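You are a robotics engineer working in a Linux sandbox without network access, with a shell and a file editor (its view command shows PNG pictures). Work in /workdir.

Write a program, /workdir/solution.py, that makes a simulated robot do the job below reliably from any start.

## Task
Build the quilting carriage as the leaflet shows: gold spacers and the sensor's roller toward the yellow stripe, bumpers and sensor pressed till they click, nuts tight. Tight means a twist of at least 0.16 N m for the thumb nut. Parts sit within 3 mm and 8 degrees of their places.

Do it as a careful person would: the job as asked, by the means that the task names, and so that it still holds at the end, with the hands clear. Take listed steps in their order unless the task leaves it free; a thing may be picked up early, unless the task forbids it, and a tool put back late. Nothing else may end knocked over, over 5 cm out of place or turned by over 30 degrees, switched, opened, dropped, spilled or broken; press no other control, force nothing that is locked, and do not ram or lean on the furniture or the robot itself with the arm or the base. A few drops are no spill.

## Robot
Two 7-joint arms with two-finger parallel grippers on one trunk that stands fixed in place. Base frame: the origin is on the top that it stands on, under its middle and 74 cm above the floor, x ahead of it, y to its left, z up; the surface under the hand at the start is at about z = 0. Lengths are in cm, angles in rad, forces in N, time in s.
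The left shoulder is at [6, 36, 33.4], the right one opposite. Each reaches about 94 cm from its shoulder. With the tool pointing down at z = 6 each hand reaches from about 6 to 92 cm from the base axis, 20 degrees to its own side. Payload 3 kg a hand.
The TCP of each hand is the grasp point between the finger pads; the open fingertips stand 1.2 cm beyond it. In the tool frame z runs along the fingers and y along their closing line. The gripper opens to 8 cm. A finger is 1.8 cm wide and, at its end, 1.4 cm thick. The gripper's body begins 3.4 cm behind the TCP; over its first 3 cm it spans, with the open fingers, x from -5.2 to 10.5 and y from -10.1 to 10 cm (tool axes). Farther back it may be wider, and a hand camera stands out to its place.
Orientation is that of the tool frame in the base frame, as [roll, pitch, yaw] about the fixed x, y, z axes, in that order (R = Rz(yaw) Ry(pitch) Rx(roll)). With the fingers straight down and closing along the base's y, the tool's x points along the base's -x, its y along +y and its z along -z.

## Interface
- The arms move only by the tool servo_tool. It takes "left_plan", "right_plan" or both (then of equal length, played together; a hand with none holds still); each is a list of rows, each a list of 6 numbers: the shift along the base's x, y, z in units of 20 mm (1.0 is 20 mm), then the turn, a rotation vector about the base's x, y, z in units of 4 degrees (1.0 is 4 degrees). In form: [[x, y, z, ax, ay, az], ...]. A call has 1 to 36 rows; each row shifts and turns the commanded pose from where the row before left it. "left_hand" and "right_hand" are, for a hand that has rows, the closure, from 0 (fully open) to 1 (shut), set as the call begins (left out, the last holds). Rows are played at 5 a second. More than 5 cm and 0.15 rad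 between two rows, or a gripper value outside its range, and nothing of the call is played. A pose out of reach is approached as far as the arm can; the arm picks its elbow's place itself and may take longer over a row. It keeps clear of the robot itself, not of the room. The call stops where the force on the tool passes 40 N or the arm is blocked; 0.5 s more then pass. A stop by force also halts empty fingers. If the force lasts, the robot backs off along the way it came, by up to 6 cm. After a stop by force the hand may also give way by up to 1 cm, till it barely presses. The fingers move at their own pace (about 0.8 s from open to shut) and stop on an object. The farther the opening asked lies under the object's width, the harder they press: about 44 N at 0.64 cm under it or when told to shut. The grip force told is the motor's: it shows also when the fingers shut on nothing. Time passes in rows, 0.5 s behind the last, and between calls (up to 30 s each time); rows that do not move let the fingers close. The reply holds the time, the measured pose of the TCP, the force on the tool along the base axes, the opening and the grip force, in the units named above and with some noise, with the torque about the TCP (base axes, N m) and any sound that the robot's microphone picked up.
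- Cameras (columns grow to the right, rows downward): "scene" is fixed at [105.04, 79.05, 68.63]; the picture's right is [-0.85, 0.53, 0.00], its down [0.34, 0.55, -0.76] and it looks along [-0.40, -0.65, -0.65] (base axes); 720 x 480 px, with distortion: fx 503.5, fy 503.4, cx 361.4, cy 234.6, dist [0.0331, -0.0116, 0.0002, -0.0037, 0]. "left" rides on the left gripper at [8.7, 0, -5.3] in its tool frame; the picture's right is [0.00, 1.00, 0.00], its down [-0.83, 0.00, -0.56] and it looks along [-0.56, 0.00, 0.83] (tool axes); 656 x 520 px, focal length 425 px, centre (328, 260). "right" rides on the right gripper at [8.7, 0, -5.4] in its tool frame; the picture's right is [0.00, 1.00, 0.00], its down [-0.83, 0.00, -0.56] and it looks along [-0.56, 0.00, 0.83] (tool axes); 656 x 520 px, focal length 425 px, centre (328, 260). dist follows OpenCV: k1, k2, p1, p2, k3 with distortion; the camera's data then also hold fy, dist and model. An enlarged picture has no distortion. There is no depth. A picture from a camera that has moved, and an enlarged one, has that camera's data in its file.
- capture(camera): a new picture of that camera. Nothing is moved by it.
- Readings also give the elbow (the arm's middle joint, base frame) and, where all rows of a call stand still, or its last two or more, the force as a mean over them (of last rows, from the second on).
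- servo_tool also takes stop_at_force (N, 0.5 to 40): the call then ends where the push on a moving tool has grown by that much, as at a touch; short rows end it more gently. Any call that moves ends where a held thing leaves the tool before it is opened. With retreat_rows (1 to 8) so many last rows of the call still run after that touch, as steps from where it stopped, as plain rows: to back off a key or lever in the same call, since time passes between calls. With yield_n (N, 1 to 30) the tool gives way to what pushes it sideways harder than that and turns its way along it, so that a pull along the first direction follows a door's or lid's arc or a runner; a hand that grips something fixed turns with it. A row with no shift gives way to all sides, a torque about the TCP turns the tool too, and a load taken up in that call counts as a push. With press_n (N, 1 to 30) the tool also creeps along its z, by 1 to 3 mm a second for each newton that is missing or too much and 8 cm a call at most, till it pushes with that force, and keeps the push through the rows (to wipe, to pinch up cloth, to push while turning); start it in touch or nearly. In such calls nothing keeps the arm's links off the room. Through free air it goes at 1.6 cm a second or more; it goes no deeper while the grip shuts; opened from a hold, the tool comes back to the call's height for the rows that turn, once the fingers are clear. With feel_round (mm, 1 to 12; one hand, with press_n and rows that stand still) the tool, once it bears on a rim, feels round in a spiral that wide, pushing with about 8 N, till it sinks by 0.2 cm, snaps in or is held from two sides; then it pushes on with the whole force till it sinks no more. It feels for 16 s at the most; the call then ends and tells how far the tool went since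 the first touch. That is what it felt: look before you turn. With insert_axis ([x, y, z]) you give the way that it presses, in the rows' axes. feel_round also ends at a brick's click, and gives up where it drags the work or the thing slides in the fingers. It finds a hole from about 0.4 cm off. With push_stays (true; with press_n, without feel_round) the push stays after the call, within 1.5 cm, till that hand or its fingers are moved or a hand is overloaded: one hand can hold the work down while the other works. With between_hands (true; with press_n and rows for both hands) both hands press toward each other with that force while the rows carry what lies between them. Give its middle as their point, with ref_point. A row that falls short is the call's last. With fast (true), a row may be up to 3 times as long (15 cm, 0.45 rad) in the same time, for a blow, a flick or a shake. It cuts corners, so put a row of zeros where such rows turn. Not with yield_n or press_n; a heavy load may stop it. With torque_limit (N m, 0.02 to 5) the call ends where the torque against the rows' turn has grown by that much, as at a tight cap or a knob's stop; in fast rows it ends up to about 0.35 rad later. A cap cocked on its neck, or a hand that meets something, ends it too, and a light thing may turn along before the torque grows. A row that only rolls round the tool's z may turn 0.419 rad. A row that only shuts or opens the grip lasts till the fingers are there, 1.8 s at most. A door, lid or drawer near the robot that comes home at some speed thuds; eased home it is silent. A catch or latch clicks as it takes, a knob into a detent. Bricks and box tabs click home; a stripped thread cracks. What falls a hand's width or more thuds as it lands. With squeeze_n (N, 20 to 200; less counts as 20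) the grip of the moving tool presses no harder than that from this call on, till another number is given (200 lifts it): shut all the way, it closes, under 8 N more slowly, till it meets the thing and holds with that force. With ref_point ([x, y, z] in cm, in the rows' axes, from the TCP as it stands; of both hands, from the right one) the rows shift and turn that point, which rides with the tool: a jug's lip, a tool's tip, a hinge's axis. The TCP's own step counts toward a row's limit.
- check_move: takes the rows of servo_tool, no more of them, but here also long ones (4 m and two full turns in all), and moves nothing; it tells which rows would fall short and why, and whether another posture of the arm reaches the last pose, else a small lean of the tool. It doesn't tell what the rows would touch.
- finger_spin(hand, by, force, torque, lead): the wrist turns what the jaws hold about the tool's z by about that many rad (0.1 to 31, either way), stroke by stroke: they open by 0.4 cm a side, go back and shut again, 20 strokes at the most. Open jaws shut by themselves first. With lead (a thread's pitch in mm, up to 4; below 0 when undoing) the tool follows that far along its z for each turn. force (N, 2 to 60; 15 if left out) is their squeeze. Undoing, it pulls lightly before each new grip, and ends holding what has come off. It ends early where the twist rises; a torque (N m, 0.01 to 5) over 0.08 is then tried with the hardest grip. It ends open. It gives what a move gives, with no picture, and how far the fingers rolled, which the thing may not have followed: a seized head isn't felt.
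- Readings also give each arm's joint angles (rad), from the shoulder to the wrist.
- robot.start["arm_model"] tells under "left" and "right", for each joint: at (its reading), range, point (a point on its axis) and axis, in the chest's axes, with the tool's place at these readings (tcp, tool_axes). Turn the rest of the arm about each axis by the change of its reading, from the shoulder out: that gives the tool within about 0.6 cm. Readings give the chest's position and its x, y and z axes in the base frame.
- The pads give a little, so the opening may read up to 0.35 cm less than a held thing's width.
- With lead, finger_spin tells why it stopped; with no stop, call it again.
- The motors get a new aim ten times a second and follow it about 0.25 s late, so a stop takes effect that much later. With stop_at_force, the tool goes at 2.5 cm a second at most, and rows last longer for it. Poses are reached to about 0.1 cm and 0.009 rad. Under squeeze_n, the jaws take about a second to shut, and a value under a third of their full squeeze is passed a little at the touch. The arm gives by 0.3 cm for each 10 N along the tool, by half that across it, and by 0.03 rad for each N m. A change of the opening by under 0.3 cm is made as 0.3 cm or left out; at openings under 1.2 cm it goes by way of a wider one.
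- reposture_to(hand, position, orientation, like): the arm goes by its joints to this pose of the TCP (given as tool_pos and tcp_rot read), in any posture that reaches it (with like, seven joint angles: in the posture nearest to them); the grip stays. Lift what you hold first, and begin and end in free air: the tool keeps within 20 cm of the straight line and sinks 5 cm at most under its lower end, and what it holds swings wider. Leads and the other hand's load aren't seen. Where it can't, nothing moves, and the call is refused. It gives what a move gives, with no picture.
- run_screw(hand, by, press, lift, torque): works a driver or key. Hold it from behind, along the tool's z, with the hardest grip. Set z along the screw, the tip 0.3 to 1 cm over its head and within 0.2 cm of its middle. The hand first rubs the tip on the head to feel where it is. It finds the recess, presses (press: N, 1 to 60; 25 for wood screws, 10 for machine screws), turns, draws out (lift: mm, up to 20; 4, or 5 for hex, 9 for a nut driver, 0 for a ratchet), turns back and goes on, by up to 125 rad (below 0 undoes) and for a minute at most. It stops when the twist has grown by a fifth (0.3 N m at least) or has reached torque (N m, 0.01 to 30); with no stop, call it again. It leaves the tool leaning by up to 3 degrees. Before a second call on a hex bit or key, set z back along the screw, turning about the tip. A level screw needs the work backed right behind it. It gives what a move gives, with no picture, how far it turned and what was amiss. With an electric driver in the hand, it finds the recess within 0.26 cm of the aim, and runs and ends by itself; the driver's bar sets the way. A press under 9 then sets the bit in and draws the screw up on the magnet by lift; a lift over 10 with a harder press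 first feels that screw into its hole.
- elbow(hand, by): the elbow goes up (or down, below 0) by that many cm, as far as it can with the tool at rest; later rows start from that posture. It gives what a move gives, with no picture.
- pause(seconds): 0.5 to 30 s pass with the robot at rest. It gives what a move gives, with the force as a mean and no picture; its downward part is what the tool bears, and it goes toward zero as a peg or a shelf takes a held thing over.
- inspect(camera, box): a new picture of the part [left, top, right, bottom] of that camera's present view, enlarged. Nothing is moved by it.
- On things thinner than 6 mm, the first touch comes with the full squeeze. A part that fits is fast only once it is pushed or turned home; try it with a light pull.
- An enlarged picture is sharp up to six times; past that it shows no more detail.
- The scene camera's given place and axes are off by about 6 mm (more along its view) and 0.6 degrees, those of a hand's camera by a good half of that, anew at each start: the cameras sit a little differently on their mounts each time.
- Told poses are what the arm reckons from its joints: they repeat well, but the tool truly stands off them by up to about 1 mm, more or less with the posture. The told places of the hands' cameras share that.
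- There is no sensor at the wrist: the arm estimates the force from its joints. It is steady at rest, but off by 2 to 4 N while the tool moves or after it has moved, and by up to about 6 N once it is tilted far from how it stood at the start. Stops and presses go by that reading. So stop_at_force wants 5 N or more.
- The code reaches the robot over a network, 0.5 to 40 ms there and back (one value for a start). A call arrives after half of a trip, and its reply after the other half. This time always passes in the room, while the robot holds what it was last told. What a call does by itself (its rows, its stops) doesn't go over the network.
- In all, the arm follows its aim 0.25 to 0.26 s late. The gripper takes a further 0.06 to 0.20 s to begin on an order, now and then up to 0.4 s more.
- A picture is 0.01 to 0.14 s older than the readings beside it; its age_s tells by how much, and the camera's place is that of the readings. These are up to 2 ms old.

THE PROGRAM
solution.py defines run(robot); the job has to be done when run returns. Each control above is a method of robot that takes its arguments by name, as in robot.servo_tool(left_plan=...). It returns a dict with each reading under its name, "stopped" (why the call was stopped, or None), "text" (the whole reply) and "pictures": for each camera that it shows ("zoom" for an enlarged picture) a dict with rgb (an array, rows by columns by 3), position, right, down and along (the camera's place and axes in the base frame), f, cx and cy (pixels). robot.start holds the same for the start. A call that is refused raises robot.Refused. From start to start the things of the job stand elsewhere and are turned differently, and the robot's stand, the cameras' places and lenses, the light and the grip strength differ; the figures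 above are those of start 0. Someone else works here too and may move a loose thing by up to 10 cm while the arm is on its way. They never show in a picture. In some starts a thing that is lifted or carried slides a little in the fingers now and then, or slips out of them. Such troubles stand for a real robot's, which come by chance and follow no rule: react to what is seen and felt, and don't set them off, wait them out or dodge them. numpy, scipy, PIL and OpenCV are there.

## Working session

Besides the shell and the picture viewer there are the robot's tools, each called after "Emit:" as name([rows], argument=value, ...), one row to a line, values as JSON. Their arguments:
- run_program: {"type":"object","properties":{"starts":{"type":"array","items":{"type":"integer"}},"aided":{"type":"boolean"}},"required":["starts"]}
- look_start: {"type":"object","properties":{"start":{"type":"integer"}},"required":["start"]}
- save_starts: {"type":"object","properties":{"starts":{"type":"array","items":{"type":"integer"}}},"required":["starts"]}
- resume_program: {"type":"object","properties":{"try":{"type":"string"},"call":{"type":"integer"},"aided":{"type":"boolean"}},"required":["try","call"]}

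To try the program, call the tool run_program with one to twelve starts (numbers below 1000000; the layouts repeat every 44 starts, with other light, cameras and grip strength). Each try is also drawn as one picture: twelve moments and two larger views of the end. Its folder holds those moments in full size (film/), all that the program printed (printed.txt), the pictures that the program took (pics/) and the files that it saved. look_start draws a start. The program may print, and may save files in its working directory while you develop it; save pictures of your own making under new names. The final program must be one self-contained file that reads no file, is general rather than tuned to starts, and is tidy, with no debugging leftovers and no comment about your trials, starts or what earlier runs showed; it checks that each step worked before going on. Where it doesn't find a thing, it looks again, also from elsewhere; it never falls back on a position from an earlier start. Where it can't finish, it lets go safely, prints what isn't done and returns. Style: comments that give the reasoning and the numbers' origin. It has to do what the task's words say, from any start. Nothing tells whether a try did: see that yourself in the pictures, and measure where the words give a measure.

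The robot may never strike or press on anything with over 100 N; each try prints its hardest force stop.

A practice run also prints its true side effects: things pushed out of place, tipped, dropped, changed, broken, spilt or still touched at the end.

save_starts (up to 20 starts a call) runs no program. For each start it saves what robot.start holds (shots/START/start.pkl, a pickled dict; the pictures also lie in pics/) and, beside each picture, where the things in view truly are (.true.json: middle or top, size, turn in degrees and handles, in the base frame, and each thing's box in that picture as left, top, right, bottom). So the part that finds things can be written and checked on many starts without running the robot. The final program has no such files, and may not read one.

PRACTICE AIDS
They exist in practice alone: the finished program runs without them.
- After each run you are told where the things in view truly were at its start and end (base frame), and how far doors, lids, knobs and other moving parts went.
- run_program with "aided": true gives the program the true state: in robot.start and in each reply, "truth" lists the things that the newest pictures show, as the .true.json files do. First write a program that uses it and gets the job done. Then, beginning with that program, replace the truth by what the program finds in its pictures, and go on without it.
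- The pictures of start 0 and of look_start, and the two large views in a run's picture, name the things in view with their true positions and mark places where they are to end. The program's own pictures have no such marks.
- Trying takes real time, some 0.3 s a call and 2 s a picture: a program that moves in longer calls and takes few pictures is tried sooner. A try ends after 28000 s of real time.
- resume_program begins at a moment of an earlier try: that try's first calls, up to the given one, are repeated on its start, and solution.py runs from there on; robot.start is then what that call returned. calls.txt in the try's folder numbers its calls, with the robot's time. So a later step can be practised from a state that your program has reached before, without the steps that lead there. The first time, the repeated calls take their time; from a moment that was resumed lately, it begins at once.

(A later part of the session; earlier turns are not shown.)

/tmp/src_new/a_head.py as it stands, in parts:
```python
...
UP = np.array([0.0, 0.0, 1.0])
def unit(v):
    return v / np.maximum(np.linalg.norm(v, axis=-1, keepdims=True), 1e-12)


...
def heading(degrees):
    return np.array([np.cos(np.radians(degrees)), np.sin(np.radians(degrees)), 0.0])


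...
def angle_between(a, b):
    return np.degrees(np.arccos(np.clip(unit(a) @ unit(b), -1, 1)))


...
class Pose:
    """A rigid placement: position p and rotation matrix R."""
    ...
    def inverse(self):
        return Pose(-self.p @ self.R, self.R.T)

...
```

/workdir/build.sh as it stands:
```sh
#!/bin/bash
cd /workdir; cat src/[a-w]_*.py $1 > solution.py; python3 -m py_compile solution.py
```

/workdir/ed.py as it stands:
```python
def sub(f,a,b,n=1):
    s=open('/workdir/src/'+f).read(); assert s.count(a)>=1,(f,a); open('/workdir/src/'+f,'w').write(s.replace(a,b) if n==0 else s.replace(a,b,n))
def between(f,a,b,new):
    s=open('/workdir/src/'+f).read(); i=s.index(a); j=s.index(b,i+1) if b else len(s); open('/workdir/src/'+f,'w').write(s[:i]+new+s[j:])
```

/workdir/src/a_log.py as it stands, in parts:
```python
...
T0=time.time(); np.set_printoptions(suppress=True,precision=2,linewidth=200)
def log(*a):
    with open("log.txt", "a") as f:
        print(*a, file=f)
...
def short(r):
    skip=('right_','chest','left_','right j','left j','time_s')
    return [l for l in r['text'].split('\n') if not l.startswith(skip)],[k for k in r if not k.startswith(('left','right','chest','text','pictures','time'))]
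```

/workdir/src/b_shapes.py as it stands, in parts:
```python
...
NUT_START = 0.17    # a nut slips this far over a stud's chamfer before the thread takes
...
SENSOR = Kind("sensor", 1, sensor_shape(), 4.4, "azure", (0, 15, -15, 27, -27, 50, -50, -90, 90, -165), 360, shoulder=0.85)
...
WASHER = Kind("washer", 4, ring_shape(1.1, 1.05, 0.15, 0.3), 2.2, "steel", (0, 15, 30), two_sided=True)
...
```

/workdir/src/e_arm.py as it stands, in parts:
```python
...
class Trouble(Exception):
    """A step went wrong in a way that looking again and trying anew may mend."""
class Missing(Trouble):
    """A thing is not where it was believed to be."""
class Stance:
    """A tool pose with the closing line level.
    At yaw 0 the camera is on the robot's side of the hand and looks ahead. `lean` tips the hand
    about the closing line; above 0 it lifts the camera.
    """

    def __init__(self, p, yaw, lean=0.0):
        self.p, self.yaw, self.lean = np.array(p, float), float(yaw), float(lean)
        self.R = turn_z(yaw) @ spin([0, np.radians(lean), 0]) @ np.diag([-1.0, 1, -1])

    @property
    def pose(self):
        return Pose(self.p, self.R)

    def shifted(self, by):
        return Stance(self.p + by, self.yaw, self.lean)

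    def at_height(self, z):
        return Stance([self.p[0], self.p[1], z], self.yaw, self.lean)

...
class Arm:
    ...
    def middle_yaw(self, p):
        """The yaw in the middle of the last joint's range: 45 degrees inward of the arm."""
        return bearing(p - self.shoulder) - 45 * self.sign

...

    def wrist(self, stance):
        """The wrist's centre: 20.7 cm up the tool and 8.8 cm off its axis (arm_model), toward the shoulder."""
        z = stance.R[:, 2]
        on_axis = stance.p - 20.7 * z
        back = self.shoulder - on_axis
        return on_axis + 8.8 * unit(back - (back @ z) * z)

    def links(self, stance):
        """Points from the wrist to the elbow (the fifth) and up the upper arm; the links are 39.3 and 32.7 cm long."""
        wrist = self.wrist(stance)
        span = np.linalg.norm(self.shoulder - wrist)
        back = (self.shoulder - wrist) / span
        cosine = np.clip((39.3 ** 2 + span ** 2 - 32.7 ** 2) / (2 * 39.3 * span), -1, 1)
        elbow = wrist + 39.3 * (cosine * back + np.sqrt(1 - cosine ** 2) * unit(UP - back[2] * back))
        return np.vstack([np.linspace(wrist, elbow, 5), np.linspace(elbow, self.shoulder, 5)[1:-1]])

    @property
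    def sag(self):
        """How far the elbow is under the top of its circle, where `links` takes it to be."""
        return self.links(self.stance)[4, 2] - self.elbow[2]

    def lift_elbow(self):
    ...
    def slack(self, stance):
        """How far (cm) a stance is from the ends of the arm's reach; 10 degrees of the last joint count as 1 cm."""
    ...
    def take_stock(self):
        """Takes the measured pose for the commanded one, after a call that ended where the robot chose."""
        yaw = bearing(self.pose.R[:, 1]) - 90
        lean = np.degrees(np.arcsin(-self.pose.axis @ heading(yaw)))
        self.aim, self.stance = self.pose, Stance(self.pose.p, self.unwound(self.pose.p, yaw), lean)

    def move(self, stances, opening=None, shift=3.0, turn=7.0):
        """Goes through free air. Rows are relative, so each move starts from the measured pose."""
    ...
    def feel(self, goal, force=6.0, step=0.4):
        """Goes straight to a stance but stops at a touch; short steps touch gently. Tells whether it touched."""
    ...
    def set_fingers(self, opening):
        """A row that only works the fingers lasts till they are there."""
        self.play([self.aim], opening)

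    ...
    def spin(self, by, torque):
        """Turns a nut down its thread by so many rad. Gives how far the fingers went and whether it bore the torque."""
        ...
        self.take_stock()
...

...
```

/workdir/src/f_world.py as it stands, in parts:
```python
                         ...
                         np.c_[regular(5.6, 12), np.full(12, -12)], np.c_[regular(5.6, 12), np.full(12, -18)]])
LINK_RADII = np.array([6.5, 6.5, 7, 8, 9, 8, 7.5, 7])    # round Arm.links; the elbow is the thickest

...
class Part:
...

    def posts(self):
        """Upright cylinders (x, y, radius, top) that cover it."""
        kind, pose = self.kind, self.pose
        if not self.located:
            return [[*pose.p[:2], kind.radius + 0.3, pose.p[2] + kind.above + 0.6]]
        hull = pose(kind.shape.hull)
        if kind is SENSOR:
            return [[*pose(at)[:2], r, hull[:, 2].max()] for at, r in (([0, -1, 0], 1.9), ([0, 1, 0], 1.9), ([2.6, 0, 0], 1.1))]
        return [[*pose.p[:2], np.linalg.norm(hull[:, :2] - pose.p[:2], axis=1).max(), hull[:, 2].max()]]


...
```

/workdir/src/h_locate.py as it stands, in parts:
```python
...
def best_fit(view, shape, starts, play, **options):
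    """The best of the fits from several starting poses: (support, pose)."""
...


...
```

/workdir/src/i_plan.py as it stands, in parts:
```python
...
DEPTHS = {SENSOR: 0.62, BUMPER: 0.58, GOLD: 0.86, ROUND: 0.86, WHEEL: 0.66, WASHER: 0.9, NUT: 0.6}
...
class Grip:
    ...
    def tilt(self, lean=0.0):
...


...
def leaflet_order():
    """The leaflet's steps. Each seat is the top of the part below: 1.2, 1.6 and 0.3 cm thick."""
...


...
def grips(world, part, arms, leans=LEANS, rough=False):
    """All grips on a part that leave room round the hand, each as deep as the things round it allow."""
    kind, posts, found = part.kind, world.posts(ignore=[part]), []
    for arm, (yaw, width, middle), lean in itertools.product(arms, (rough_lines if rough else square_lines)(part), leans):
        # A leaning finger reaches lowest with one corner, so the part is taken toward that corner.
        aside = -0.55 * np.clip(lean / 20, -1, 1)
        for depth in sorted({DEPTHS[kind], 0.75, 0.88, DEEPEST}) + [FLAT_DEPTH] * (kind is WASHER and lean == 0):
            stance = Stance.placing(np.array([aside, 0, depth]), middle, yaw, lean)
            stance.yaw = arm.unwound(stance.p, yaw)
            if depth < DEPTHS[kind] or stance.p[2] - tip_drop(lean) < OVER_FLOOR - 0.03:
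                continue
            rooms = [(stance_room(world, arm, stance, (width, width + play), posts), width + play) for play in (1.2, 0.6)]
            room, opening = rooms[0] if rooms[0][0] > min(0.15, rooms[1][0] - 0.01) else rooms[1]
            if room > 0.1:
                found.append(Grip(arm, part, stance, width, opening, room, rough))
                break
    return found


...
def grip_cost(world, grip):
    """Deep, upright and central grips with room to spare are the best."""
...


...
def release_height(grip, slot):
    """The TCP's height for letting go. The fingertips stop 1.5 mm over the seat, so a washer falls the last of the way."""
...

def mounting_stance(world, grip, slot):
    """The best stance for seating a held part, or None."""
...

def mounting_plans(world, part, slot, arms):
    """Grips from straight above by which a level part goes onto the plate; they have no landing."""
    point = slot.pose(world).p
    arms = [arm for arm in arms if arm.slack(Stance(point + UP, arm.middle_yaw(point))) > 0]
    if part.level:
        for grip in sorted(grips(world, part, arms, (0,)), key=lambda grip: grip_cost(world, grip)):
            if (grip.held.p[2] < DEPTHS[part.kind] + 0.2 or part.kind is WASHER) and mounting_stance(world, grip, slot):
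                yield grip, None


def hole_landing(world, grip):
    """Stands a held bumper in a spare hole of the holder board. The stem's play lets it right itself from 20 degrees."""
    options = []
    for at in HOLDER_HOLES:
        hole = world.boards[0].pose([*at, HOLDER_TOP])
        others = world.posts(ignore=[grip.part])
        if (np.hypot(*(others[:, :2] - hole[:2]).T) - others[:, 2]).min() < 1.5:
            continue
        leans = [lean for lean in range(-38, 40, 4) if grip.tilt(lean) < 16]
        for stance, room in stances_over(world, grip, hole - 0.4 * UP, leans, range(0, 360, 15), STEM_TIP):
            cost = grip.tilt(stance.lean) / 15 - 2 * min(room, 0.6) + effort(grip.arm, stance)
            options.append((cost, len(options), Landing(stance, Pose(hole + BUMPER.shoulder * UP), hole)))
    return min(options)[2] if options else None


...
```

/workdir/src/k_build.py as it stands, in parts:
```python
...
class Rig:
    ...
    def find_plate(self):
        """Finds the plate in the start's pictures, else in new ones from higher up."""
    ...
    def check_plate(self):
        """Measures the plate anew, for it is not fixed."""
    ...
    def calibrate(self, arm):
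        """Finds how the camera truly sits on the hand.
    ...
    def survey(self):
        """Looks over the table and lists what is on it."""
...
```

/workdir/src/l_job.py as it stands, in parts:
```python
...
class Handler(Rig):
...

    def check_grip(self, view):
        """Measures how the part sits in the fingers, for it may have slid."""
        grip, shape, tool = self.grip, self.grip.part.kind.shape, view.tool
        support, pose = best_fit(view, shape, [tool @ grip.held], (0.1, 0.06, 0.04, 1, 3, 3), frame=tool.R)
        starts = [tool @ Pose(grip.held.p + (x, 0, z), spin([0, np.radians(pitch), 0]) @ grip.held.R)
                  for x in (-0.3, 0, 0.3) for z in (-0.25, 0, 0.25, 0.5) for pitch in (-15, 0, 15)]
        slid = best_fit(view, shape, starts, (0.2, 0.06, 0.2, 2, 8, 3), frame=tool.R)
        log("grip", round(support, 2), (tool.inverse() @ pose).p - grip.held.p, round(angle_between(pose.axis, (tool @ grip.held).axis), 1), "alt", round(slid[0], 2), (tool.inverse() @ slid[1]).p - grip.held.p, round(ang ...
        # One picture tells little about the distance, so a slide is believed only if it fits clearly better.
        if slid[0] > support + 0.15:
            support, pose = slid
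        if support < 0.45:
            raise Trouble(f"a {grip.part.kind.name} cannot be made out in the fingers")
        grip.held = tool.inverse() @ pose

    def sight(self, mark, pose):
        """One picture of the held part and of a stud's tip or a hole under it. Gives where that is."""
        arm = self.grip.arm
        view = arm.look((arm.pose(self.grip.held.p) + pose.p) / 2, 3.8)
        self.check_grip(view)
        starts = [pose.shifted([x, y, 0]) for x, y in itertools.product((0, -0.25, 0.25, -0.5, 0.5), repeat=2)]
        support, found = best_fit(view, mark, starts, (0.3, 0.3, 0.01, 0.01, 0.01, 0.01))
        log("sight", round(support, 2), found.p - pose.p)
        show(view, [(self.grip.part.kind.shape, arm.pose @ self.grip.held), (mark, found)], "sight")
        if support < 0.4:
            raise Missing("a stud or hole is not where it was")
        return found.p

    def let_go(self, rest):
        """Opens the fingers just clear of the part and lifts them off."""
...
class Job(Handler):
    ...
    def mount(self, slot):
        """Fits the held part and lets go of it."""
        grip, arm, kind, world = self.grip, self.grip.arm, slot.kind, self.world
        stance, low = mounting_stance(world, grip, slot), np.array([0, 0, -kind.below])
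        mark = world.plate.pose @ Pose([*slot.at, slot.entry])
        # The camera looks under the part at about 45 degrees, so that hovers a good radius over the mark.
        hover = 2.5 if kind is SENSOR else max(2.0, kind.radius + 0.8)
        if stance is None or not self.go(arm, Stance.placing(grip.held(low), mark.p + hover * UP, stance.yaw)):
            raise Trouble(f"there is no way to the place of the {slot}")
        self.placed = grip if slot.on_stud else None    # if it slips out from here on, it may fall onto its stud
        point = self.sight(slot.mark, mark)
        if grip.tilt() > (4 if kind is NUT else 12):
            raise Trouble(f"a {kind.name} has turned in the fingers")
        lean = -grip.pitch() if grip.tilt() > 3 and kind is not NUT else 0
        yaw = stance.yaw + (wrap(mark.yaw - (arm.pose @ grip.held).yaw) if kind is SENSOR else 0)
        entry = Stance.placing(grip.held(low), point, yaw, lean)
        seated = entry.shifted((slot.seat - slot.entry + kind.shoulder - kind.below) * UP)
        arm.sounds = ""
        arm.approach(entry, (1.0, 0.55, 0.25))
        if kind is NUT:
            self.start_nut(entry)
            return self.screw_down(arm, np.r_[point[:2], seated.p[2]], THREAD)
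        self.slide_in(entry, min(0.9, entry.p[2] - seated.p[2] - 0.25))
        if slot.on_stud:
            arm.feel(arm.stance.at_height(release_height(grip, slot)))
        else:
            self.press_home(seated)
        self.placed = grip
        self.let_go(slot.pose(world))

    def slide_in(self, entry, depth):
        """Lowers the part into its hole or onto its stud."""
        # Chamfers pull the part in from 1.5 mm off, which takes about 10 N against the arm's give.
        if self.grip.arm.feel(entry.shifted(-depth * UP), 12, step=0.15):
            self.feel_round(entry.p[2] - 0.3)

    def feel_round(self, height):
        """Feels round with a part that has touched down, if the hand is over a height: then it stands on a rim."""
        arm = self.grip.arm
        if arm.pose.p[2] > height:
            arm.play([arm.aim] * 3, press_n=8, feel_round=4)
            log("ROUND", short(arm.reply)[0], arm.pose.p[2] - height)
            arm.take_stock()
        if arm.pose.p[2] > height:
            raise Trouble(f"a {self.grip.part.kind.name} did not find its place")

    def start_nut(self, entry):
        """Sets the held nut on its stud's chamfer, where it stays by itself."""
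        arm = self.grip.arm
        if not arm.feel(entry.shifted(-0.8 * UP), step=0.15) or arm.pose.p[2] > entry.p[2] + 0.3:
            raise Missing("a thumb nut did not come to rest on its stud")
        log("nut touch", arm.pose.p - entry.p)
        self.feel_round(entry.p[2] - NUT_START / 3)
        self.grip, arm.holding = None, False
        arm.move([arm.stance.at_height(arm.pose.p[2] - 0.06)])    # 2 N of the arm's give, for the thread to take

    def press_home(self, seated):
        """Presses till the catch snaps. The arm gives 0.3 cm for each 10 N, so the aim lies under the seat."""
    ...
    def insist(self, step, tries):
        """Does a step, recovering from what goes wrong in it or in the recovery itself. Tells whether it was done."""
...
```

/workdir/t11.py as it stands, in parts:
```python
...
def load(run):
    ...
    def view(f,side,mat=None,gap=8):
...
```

View /workdir/runs/024_start51/film.png

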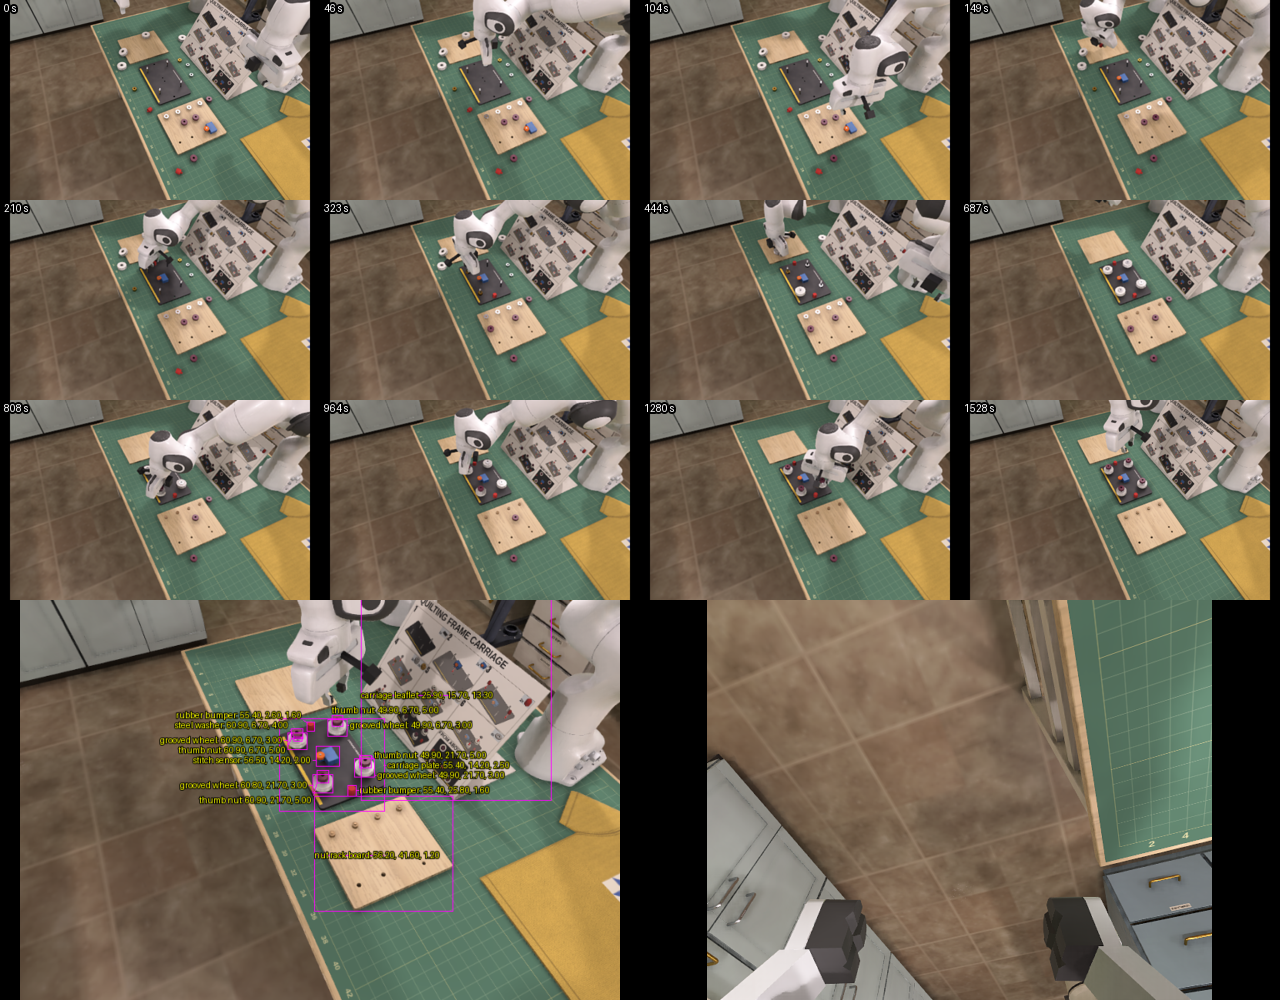

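```bash
cd /workdir && sed -n 280,300p runs/024_start51/log.txt | cut -c1-200; cat tools.py | head -30; cat t6.py | head -30; python3 - <<'E'
import pickle,numpy as np
d=pickle.load(open('/workdir/shots/7/start.pkl','rb'))
for s in ('left','right'):
    m=d['arm_model'][s]
    print(s)
    for k in ('at','point','axis'): print(k,np.round(m[k],2).tolist())
    print(m['tcp'])
E
```

```text
   l 9 {'stop_at_force': 6.0} [50.56 21.57  5.54] miss [ 0.05 -0.04  3.09] gap 1.79 q3 0.5 sag 1 stopped in row 2 (left hand): the force on the tool changed by as much as w 
   l 1  [50.56 21.57  5.53] miss [ 0.    0.   -0.01] gap 2.88 q3 0.5 sag 1  
   l 4  [50.49 21.59  7.05] miss [-0.07  0.02  0.01] gap 2.88 q3 0.5 sag 1  
   l 3  [50.6  21.54 10.56] miss [ 0.04 -0.03  0.02] gap 2.88 q3 0.6 sag 1  
VERIFY round spacer at (-5.5, 7.5) on the plate 0.77 [-0.13  0.07 -0.  ] 0.2 0
    [v032]
axis 0.91 0.01
===== round spacer at (-5.5, -7.5) on the plate 349.6 486
   l 7  [38.14  9.83 12.34] miss [0.05 0.04 0.06] gap 2.88 q3 0.7 sag 0  
look round spacer 1.34 [40.09  9.91  0.6 ] 0 1
    [v033]
plan left [40.09  9.91  1.46] -180 0.0 3.2 0.16  None 489
   l 4  [38.19  9.76 12.08] miss [-1.9  -0.15  5.62] gap 3.19 q3 0.7 sag 0 stopped in row 2 (left hand): the arm was blocked (forearm on something out 
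TROUBLE the left arm fell short: stopped in row 2 (left hand): the arm was blocked (forearm on something outside); the commanded pose is now the measured one
===== round spacer at (-5.5, -7.5) on the plate 353.0 490
   l 2  [38.17  9.92 12.18] miss [0.04 0.01 0.  ] gap 3.19 q3 0.7 sag 0  
look round spacer 1.34 [40.08  9.91  0.6 ] 0 1
    [v034]
plan left [40.08  9.91  1.46] -180 0.0 3.2 0.15  None 493
   l 4  [40.02  9.85  6.39] miss [-0.06 -0.06 -0.07] gap 3.19 q3 0.6 sag 1  
look round spacer 1.27 [40.06  9.94  0.6 ] 0 1
import pickle,json,time,glob,sys
import numpy as np, cv2
exec(''.join(open(f).read() for f in sorted(glob.glob('/workdir/src/[a-w]_*.py'))))
np.set_printoptions(suppress=True,precision=3,linewidth=170)
def mkview(rgb,p,R,f,tp=None,tR=None,c=(328,260),corr=Pose(),gap=8):
    return View(dict(rgb=rgb,position=p,right=R[:,0],down=R[:,1],along=R[:,2],f=f,cx=c[0],cy=c[1]),corr,None if tp is None else Pose(tp,tR),gap)
def overlay(v,items,up=1,color=(0,255,255)):
    im=cv2.resize(v.rgb,None,fx=up,fy=up,interpolation=cv2.INTER_CUBIC)
    for shape,pose in items:
        e=shape.outline(pose.local(v.camera.p)); P=pose(e[:,:3]); P=P[v.shows(P)]
        for u in v.project(P): cv2.circle(im,tuple(((u+.5)*up*4-2).astype(int)),4,color,-1,shift=2)
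    return im
def sheet(ims,cols,path='/workdir/pics/m.png',size=None):
    if size: ims=[cv2.resize(i,size,interpolation=cv2.INTER_AREA) for i in ims]
    ims=list(ims)+[0*ims[0]]*(-len(ims)%cols)
    cv2.imwrite(path,np.vstack([np.hstack(ims[i:i+cols]) for i in range(0,len(ims),cols)])[...,::-1])
def label(im,t,y=14): 
    cv2.putText(im,str(t),(3,y),0,0.45,(0,0,0),3); cv2.putText(im,str(t),(3,y),0,0.45,(255,255,0),1); return im
from tools import *
def V(v):
    w=mkview(v['rgb'],v['p'],v['R'],v['f'],v['tp'],v['tR'],v['c'],Pose(**v['corr']),v.get('gap',8)); w.mat=v['mat']; return w
def loadclose(st,run='012'):
    d=pickle.load(open(f'runs/{run}_start{st}/close.pkl','rb'))
    w=World(Pose(**d['plate'])); w.boards=[Slab(Pose(**d['boards'][0]),HOLDER_HALF,HOLDER_TOP),Slab(Pose(**d['boards'][1]),TRAY_HALF,TRAY_TOP)]; w.leaflet=Pose(**d['leaflet'])
    return w,[([k for k in KINDS if k.name==n][0],p,V(a),V(b)) for n,p,a,b in d['items']]
def crop(v,shape,pose,r,size=200):
    im=overlay(v,[(shape,pose)]); c=v.project(pose.p); h=r*v.scale(pose.p)
    M=np.array([[size/2/h,0,size/2-c[0]*size/2/h],[0,size/2/h,size/2-c[1]*size/2/h]])
    return cv2.warpAffine(cv2.GaussianBlur(im,(0,0),0.5),M,(size,size))
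if __name__=='__main__':
    ims=[]
    for st in sys.argv[1:]:
        w,items=loadclose(st)
        for k,p,a,b in items:
            t=time.time(); s1,p1=locate([a],k,p,w); t1=time.time()-t
            s2,p2=locate([a,b],k,p1.p,w,0.8,p1); t2=time.time()-t-t1
            p3=fit_pose([a,b],k.shape,p2,(.3,.3,.3,5,5,5))
            print(st,k.name[:6],f'{s1:.2f} {s2:.2f}',p1.p.round(2),round(p1.tilt),(p2.p-p1.p).round(2),round(p2.tilt),(p3.p-p2.p).round(2),round(p3.tilt),f'{t1:.1f} {t2:.1f}')
            ims+=[label(crop(a,k.shape,p1,k.radius+.8),f'{s1:.2f} t{p1.tilt:.0f}'),label(crop(b,k.shape,p2,k.radius+.8),f'{s2:.2f} t{p2.tilt:.0f}')]
    sheet(ims,10)
left
at [-0.39, -0.47, 0.04, 2.81, 0.03, 0.81, -0.37]
point [[6.0, 36.0, 0.0], [6.0, 36.0, 0.0], [-7.27, 30.57, 28.16], [-0.34, 33.04, 31.9], [30.88, 44.91, 11.25], [30.88, 44.91, 11.25], [39.09, 48.09, 0.55]]
axis [[0.0, 0.0, -1.0], [-0.38, 0.93, 0.0], [0.42, 0.17, -0.89], [-0.34, 0.94, 0.02], [-0.67, -0.26, 0.69], [-0.36, 0.93, 0.0], [0.0, -0.0, 1.0]]
[39.09, 48.09, -9.45]
right
at [0.59, 0.42, 0.08, 1.62, -0.04, 1.1, 0.68]
point [[6.0, -36.0, 0.0], [6.0, -36.0, 0.0], [16.68, -28.82, 28.86], [22.54, -24.06, 25.51], [52.19, -0.29, 15.6], [52.19, -0.29, 15.6], [59.01, 5.27, 4.91]]
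axis [[0.0, 0.0, 1.0], [-0.56, 0.83, 0.0], [0.34, 0.23, 0.91], [-0.62, 0.79, 0.03], [0.69, 0.56, -0.45], [-0.63, 0.78, -0.0], [0.0, -0.0, -1.0]]
[59.02, 5.27, -5.09]
```

```bash
cd /workdir && for s in 7 25 3 11 15 16 20 24 29 41; do [ -d runs/012_start$s ] && echo -n "$s "; done; echo; ls -d runs/012_* | tr '\n' ' '; (python3 t7.py 7 25 > /tmp/t7_before.txt 2>&1); python3 - <<'E'
from ed import *
between('e_arm.py','    def wrist(self, stance):','    @property\n    def sag','''    def wrist(self, stance):
        """The wrist's centre: 20.7 cm up the tool and 8.8 cm off its axis (arm_model), toward the shoulder."""
        z = stance.R[:, 2]
        on_axis = stance.p - 20.7 * z
        back = self.shoulder - on_axis
        return on_axis + 8.8 * unit(back - (back @ z) * z)

    def links(self, stance):
        """Points from the wrist to the elbow (the fifth) and up the upper arm; the links are 39.3 and 32.7 cm long.

        The last point is the forearm's end, which holds the wrist from the right.
        """
        wrist = self.wrist(stance)
        span = np.linalg.norm(self.shoulder - wrist)
        back = (self.shoulder - wrist) / span
        cosine = np.clip((39.3 ** 2 + span ** 2 - 32.7 ** 2) / (2 * 39.3 * span), -1, 1)
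        elbow = wrist + 39.3 * (cosine * back + np.sqrt(1 - cosine ** 2) * unit(UP - back[2] * back))
        right = unit(np.cross(back, stance.R[:, 2]))
        return np.vstack([np.linspace(wrist, elbow, 5), np.linspace(elbow, self.shoulder, 5)[1:-1], wrist + 7.5 * right])

''')
sub('f_world.py','[6.5, 6.5, 7, 8, 9, 8, 7.5, 7]','[6.5, 6.5, 7, 8, 9, 8, 7.5, 7, 5.5]')
E
python3 t7.py 7 25 > /tmp/t7_after.txt 2>&1; diff <(sed 's/ [0-9.]*s$//' /tmp/t7_before.txt) <(sed 's/ [0-9.]*s$//' /tmp/t7_after.txt); cat /tmp/t7_after.txt | cut -c1-200
```

```text
7 25 3 
runs/012_start0 runs/012_start10 runs/012_start25 runs/012_start3 runs/012_start42 runs/012_start7 12c12
< 7 gold s [42.1  4.9  0.6] 0 -> ('left', -177, 0.0, 3.2, 1.11, 0.86) None
---
> 7 gold s [42.1  4.9  0.6] 0 -> ('left', -177, 0.0, 3.2, 0.67, 0.86) None
20c20
< 25 thumb  [70.  42.   1.3] 90 -> ('left', -180, -25.0, 3.9, 0.83, 0.6) (array([57. , -8.8,  2.5]), -210, 46.0, 19, False)
---
> 25 thumb  [70.  42.   1.3] 90 -> ('left', -180, -25.0, 3.9, 0.83, 0.6) (array([58.4, -8.8,  2.5]), 30, 46.0, 19, False)
7 bumper [70.2 57.1  1. ] 90 -> ('left', -50, 41.0, 3.2, 0.29, 0.84) (array([64.5, 47.5,  2.9]), -105, -38.0, 11, True) 0.1s
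7 thumb  [62.6 55.2  1.1] 0 -> ('left', 0, 0.0, 3.9, 0.27, 0.6) None 0.0s
7 sensor [49.7 47.2  2.1] 0 -> ('left', -1, 0.0, 5.6, 0.21, 0.62) None 0.0s
7 thumb  [53.1 40.2  2.3] 0 -> ('left', -30, 0.0, 3.9, 0.38, 0.6) None 0.1s
7 thumb  [58.7 40.2  2.3] 0 -> ('left', 0, 0.0, 3.9, 0.38, 0.6) None 0.1s
7 washer [47.5 34.4  2.1] 0 -> ('left', 0, 0.0, 3.4, 0.58, 0.9) None 0.1s
7 thumb  [42.  33.7  1.1] 0 -> ('left', -165, 0.0, 3.9, 0.79, 0.6) None 0.1s
7 bumper [69.2 27.6  1. ] 90 -> ('left', 21, 15.0, 3.2, 1.11, 0.48) (array([ 57.4, -10.4,   2.5]), 30, 15.0, 90, False) 0.4s
7 round  [41.8 16.8  0.6] 0 -> ('right', 165, 0.0, 3.2, 0.35, 0.86) None 0.2s
7 gold s [71.2 13.5  0.6] 0 -> ('left', -33, 0.0, 3.2, 0.23, 0.86) None 0.0s
7 round  [39.9  9.9  0.6] 0 -> ('right', 180, 0.0, 3.2, 0.48, 0.86) None 0.2s
7 gold s [42.1  4.9  0.6] 0 -> ('left', -177, 0.0, 3.2, 0.67, 0.86) None 0.0s
7 wheel [71.7 -3.6  0.8] 0 -> ('left', 0, 0.0, 6.0, 1.52, 0.66) None 0.1s
7 wheel [ 32.2 -10.6   0.8] 0 -> ('right', 90, -15.0, 6.0, 0.7, 0.75) (array([52. , -9.9,  2.5]), 90, -15.0, 0, False) 1.3s
7 wheel [ 67.7 -12.7   1.5] 20 -> ('right', -1, 15.0, 6.0, 0.19, 0.66) (array([ 59.5, -10.1,   2.3]), 0, -4.0, 1, False) 0.2s
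7 wheel [ 50.9 -21.1   1.6] 0 -> ('left', 0, 0.0, 6.0, 0.19, 0.66) None 0.0s
25 bumper [60.9 58.8  1. ] 90 -> ('left', 9, 46.0, 3.2, 0.51, 0.87) (array([64.2, 47.8,  2.9]), -75, -38.0, 6, True) 0.2s
25 thumb  [43.3 47.6  1.4] 54 -> ('left', 0, 0.0, 3.9, 0.18, 0.6) (array([58.1, -9. ,  2.5]), 30, 46.0, 8, False) 0.1s
25 sensor [49.7 47.2  2.1] 0 -> ('left', 0, 0.0, 5.6, 0.2, 0.62) None 0.0s
25 thumb  [70.  42.   1.3] 90 -> ('left', -180, -25.0, 3.9, 0.83, 0.6) (array([58.4, -8.8,  2.5]), 30, 46.0, 19, False) 0.2s
25 thumb  [53.2 40.2  2.3] 0 -> ('left', -30, 0.0, 3.9, 0.39, 0.6) None 0.1s
25 thumb  [58.8 40.2  2.3] 0 -> ('left', 0, 0.0, 3.9, 0.39, 0.6) None 0.1s
25 washer [47.5 34.4  2.1] 0 -> ('left', 0, 0.0, 3.4, 0.58, 0.9) None 0.1s
25 bumper [41.  27.6  1. ] 90 -> ('left', 9, 30.0, 3.2, 0.21, 0.38) (array([57.4, -9.7,  2.6]), 60, 30.0, 90, False) 0.7s
25 wheel [70.8 13.   0.8] 0 -> ('left', 0, 0.0, 6.0, 1.11, 0.66) None 0.1s
25 gold s [ 50.1 -11.8   1.4] 0 -> ('left', -42, 0.0, 3.2, 0.19, 0.86) None 0.0s
25 gold s [ 32.8 -13.4   0.6] 0 -> ('right', 98, -15.0, 3.2, 0.97, 1.0) (array([57.7, -9. ,  2.5]), 90, -15.0, 0, False) 0.2s
25 round  [ 70.4 -19.3   1. ] 36 -> ('right', 5, 15.0, 3.2, 0.16, 1.0) (array([61. , -9.2,  2.5]), 0, -19.0, 2, False) 0.2s
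25 round  [ 47.3 -19.6   1.4] 0 -> ('right', 0, 0.0, 3.2, 0.19, 0.86) None 0.1s
25 wheel [ 53.3 -20.4   1.6] 0 -> ('left', 0, 0.0, 6.0, 0.19, 0.66) None 0.1s
25 wheel [ 63.4 -24.6   1.3] 12 -> ('right', 94, 0.0, 6.0, 0.54, 0.66) (array([59.7, -9. ,  2.4]), 90, 11.0, 1, False) 0.2s
25 wheel [ 56.7 -33.9   0.8] 0 -> ('right', 0, 0.0, 6.0, 3.91, 0.66) (array([57.7, -9.2,  2.3]), 0, 0.0, 0, False) 0.8s
```

```bash
cd /workdir && python3 - <<'E'
from ed import *
between('l_job.py','    def check_grip(self, view):','    def sight(self','''    def check_grip(self, view):
        """Measures how the part sits in the fingers: as it was taken, sunk by its weight, or slid any way."""
        grip, shape, tool = self.grip, self.grip.part.kind.shape, view.tool
        taken = tool @ grip.held
        sunk = [taken.shifted(-by * UP) for by in (-0.2, 0.15, 0.3, 0.45, 0.6, 0.8)]
        slid = [tool @ Pose(grip.held.p + (x, 0, z), spin([0, np.radians(pitch), 0]) @ grip.held.R)
                for x in (-0.3, 0, 0.3) for z in (-0.25, 0, 0.25, 0.5) for pitch in (-15, 0, 15)]
        support, pose = 0.0, taken
        for starts, play in (([taken], (0.06, 0.06, 0.06, 1, 3, 3)), (sunk, (0.03, 0.06, 0.15, 1, 3, 3)), (slid, (0.2, 0.06, 0.2, 2, 8, 3))):
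            fit = best_fit(view, shape, starts, play, frame=tool.R)
            log("grip", round(fit[0], 2), (tool.inverse() @ fit[1]).p - grip.held.p, round(angle_between(fit[1].axis, taken.axis), 1))
            # One picture tells little about the distance, so a freer fit is believed only if it is clearly better.
            if fit[0] > support + 0.13:
                support, pose = fit
        if support < 0.45:
            raise Trouble(f"a {grip.part.kind.name} cannot be made out in the fingers")
        grip.held = tool.inverse() @ pose

''')
between('l_job.py','        self.slide_in(entry, min','    def start_nut','''        # Chamfers pull the part in from 1.5 mm off, which takes about 10 N against the arm's give.
        arm.feel(entry.shifted(-min(0.9, entry.p[2] - seated.p[2] - 0.25) * UP), 12, step=0.15)
        entered = self.feel_round(entry.p[2] - 0.3)
        if not slot.on_stud:    # its catch may be what holds it up; the click will tell
            self.press_home(seated)
        elif entered:
            arm.feel(arm.stance.at_height(release_height(grip, slot)))
        else:
            raise Trouble(f"a {kind.name} did not go onto its stud")
        self.placed = grip
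        self.let_go(slot.pose(world))

    def feel_round(self, height):
        """Feels round with a part that stands on a rim, which leaves the hand over `height`. Tells whether it went in."""
        arm = self.grip.arm
        if arm.pose.p[2] > height:
            arm.play([arm.aim] * 3, press_n=8, feel_round=4)
            log("ROUND", short(arm.reply)[0], arm.pose.p[2] - height)
            arm.take_stock()
        return arm.pose.p[2] <= height

''')
sub('l_job.py','''        self.feel_round(entry.p[2] - NUT_START / 3)
''','''        if not self.feel_round(entry.p[2] - NUT_START / 3):
            raise Trouble("a thumb nut did not go onto its stud")
''')
sub('f_world.py','''    def posts(self):
        """Upright''','''    @property
    def mountable(self):
        """Whether it can go onto the plate from how it lies. On flat ground the sensor tips over its pegs by 25 degrees."""
        return self.located and self.pose.tilt < (35 if self.kind is SENSOR else 4)

    def posts(self):
        """Upright''')
sub('i_plan.py','''        aside = -0.55 * np.clip(lean / 20, -1, 1)
''','''        # The sensor stands high enough without that, and has to be pressed in its middle.
        aside = 0 if kind is SENSOR else -0.55 * np.clip(lean / 20, -1, 1)
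''')
between('i_plan.py','def mounting_plans','def hole_landing','''def mounting_plans(world, part, slot, arms):
    """Grips along a part's axis by which it goes onto the plate; they have no landing."""
    point = slot.pose(world).p
    arms = [arm for arm in arms if arm.slack(Stance(point + UP, arm.middle_yaw(point))) > 0]
    leans = (0,) if part.level else (part.pose.tilt, -part.pose.tilt)
    for grip in sorted(grips(world, part, arms, leans), key=lambda grip: grip_cost(world, grip)):
        deep = grip.held.p[2] < DEPTHS[part.kind] + 0.2 or part.kind is WASHER
        if deep and grip.tilt() < 5 and mounting_stance(world, grip, slot):
            yield grip, None


''')
sub('i_plan.py','''        if part.level:
            return mounting_plans''','''        if part.mountable:
            return mounting_plans''')
E
cat > src/x_sensor.py <<'E'


def run(robot):
    """Sensor: laid away / dropped; then one stack; then the nut's true twist."""
    job = Job(robot)
    mode = int(abs(robot.start["left_tool_pos"][0]) * 100) % 2
    sight0, count = Job.sight, [0]
    def sight1(self, mark, pose):
        p = sight0(self, mark, pose)
        if self.grip.part.kind is SENSOR:
            count[0] += 1
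            if count[0] == 1:
                if mode:
                    self.grip.arm.move([self.grip.arm.stance.shifted([1, 4, 3])])
                    self.grip.arm.set_fingers(6)
                    raise Missing("INJECTED drop")
                raise Trouble("INJECTED")
            if count[0] == 2:
                log("OFFSET injected")
                p = p + 0.3 * heading(p[0] * 1e4)
        return p
    Job.sight = sight1
    job.find_plate()
    for arm in job.arms[::-1]:
        job.calibrate(arm)
    job.survey()
    order = leaflet_order()
    for slot in [order[i] for i in (0,)]:
        if not job.insist(lambda: job.fit(slot), 8):
            break
    job.check_plate()
    log("DONE", round(time.time() - T0))
E
./build.sh src/x_sensor.py; grep -n "level" src/i_plan.py src/l_job.py | cut -c1-160
```

```text
src/i_plan.py:9:SETTLES = 20               # let go within this of level, a part falls level; the first to topple is a nut, at about 35
src/i_plan.py:10:# How far beyond the TCP a level part is held: the fingertips must clear what it is to be seated on.
src/i_plan.py:193:    leans = (0,) if part.level else (part.pose.tilt, -part.pose.tilt)
src/i_plan.py:252:        # Once a round part lies level its yaw is of no account.
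src/i_plan.py:262:    """Ways to lay a part in a free place, turned toward level as far as two leans of the hand allow."""
src/i_plan.py:273:        way = (grip.arm.side, round(lean / 15), round(grip.stance.yaw / 90) if part.level else round(grip.pitch(lean) / 30))
src/i_plan.py:293:            return not (part.level or part.kind is BUMPER) or any(grip.room > 0.15 for grip, _ in itertools.islice(next_plans(), 3))
src/l_job.py:142:        # The camera looks almost level here and cannot tell the range. So the board's known place
src/l_job.py:170:        """Lays down what is held, as level as the hand can: in a free place, or else where it came from."""
src/l_job.py:207:        """Gets a part into the fingers, level and ready for its slot; it is laid down anew as often as that takes."""
src/l_job.py:220:            raise Trouble(f"a {slot.kind.name} would not lie level")
```

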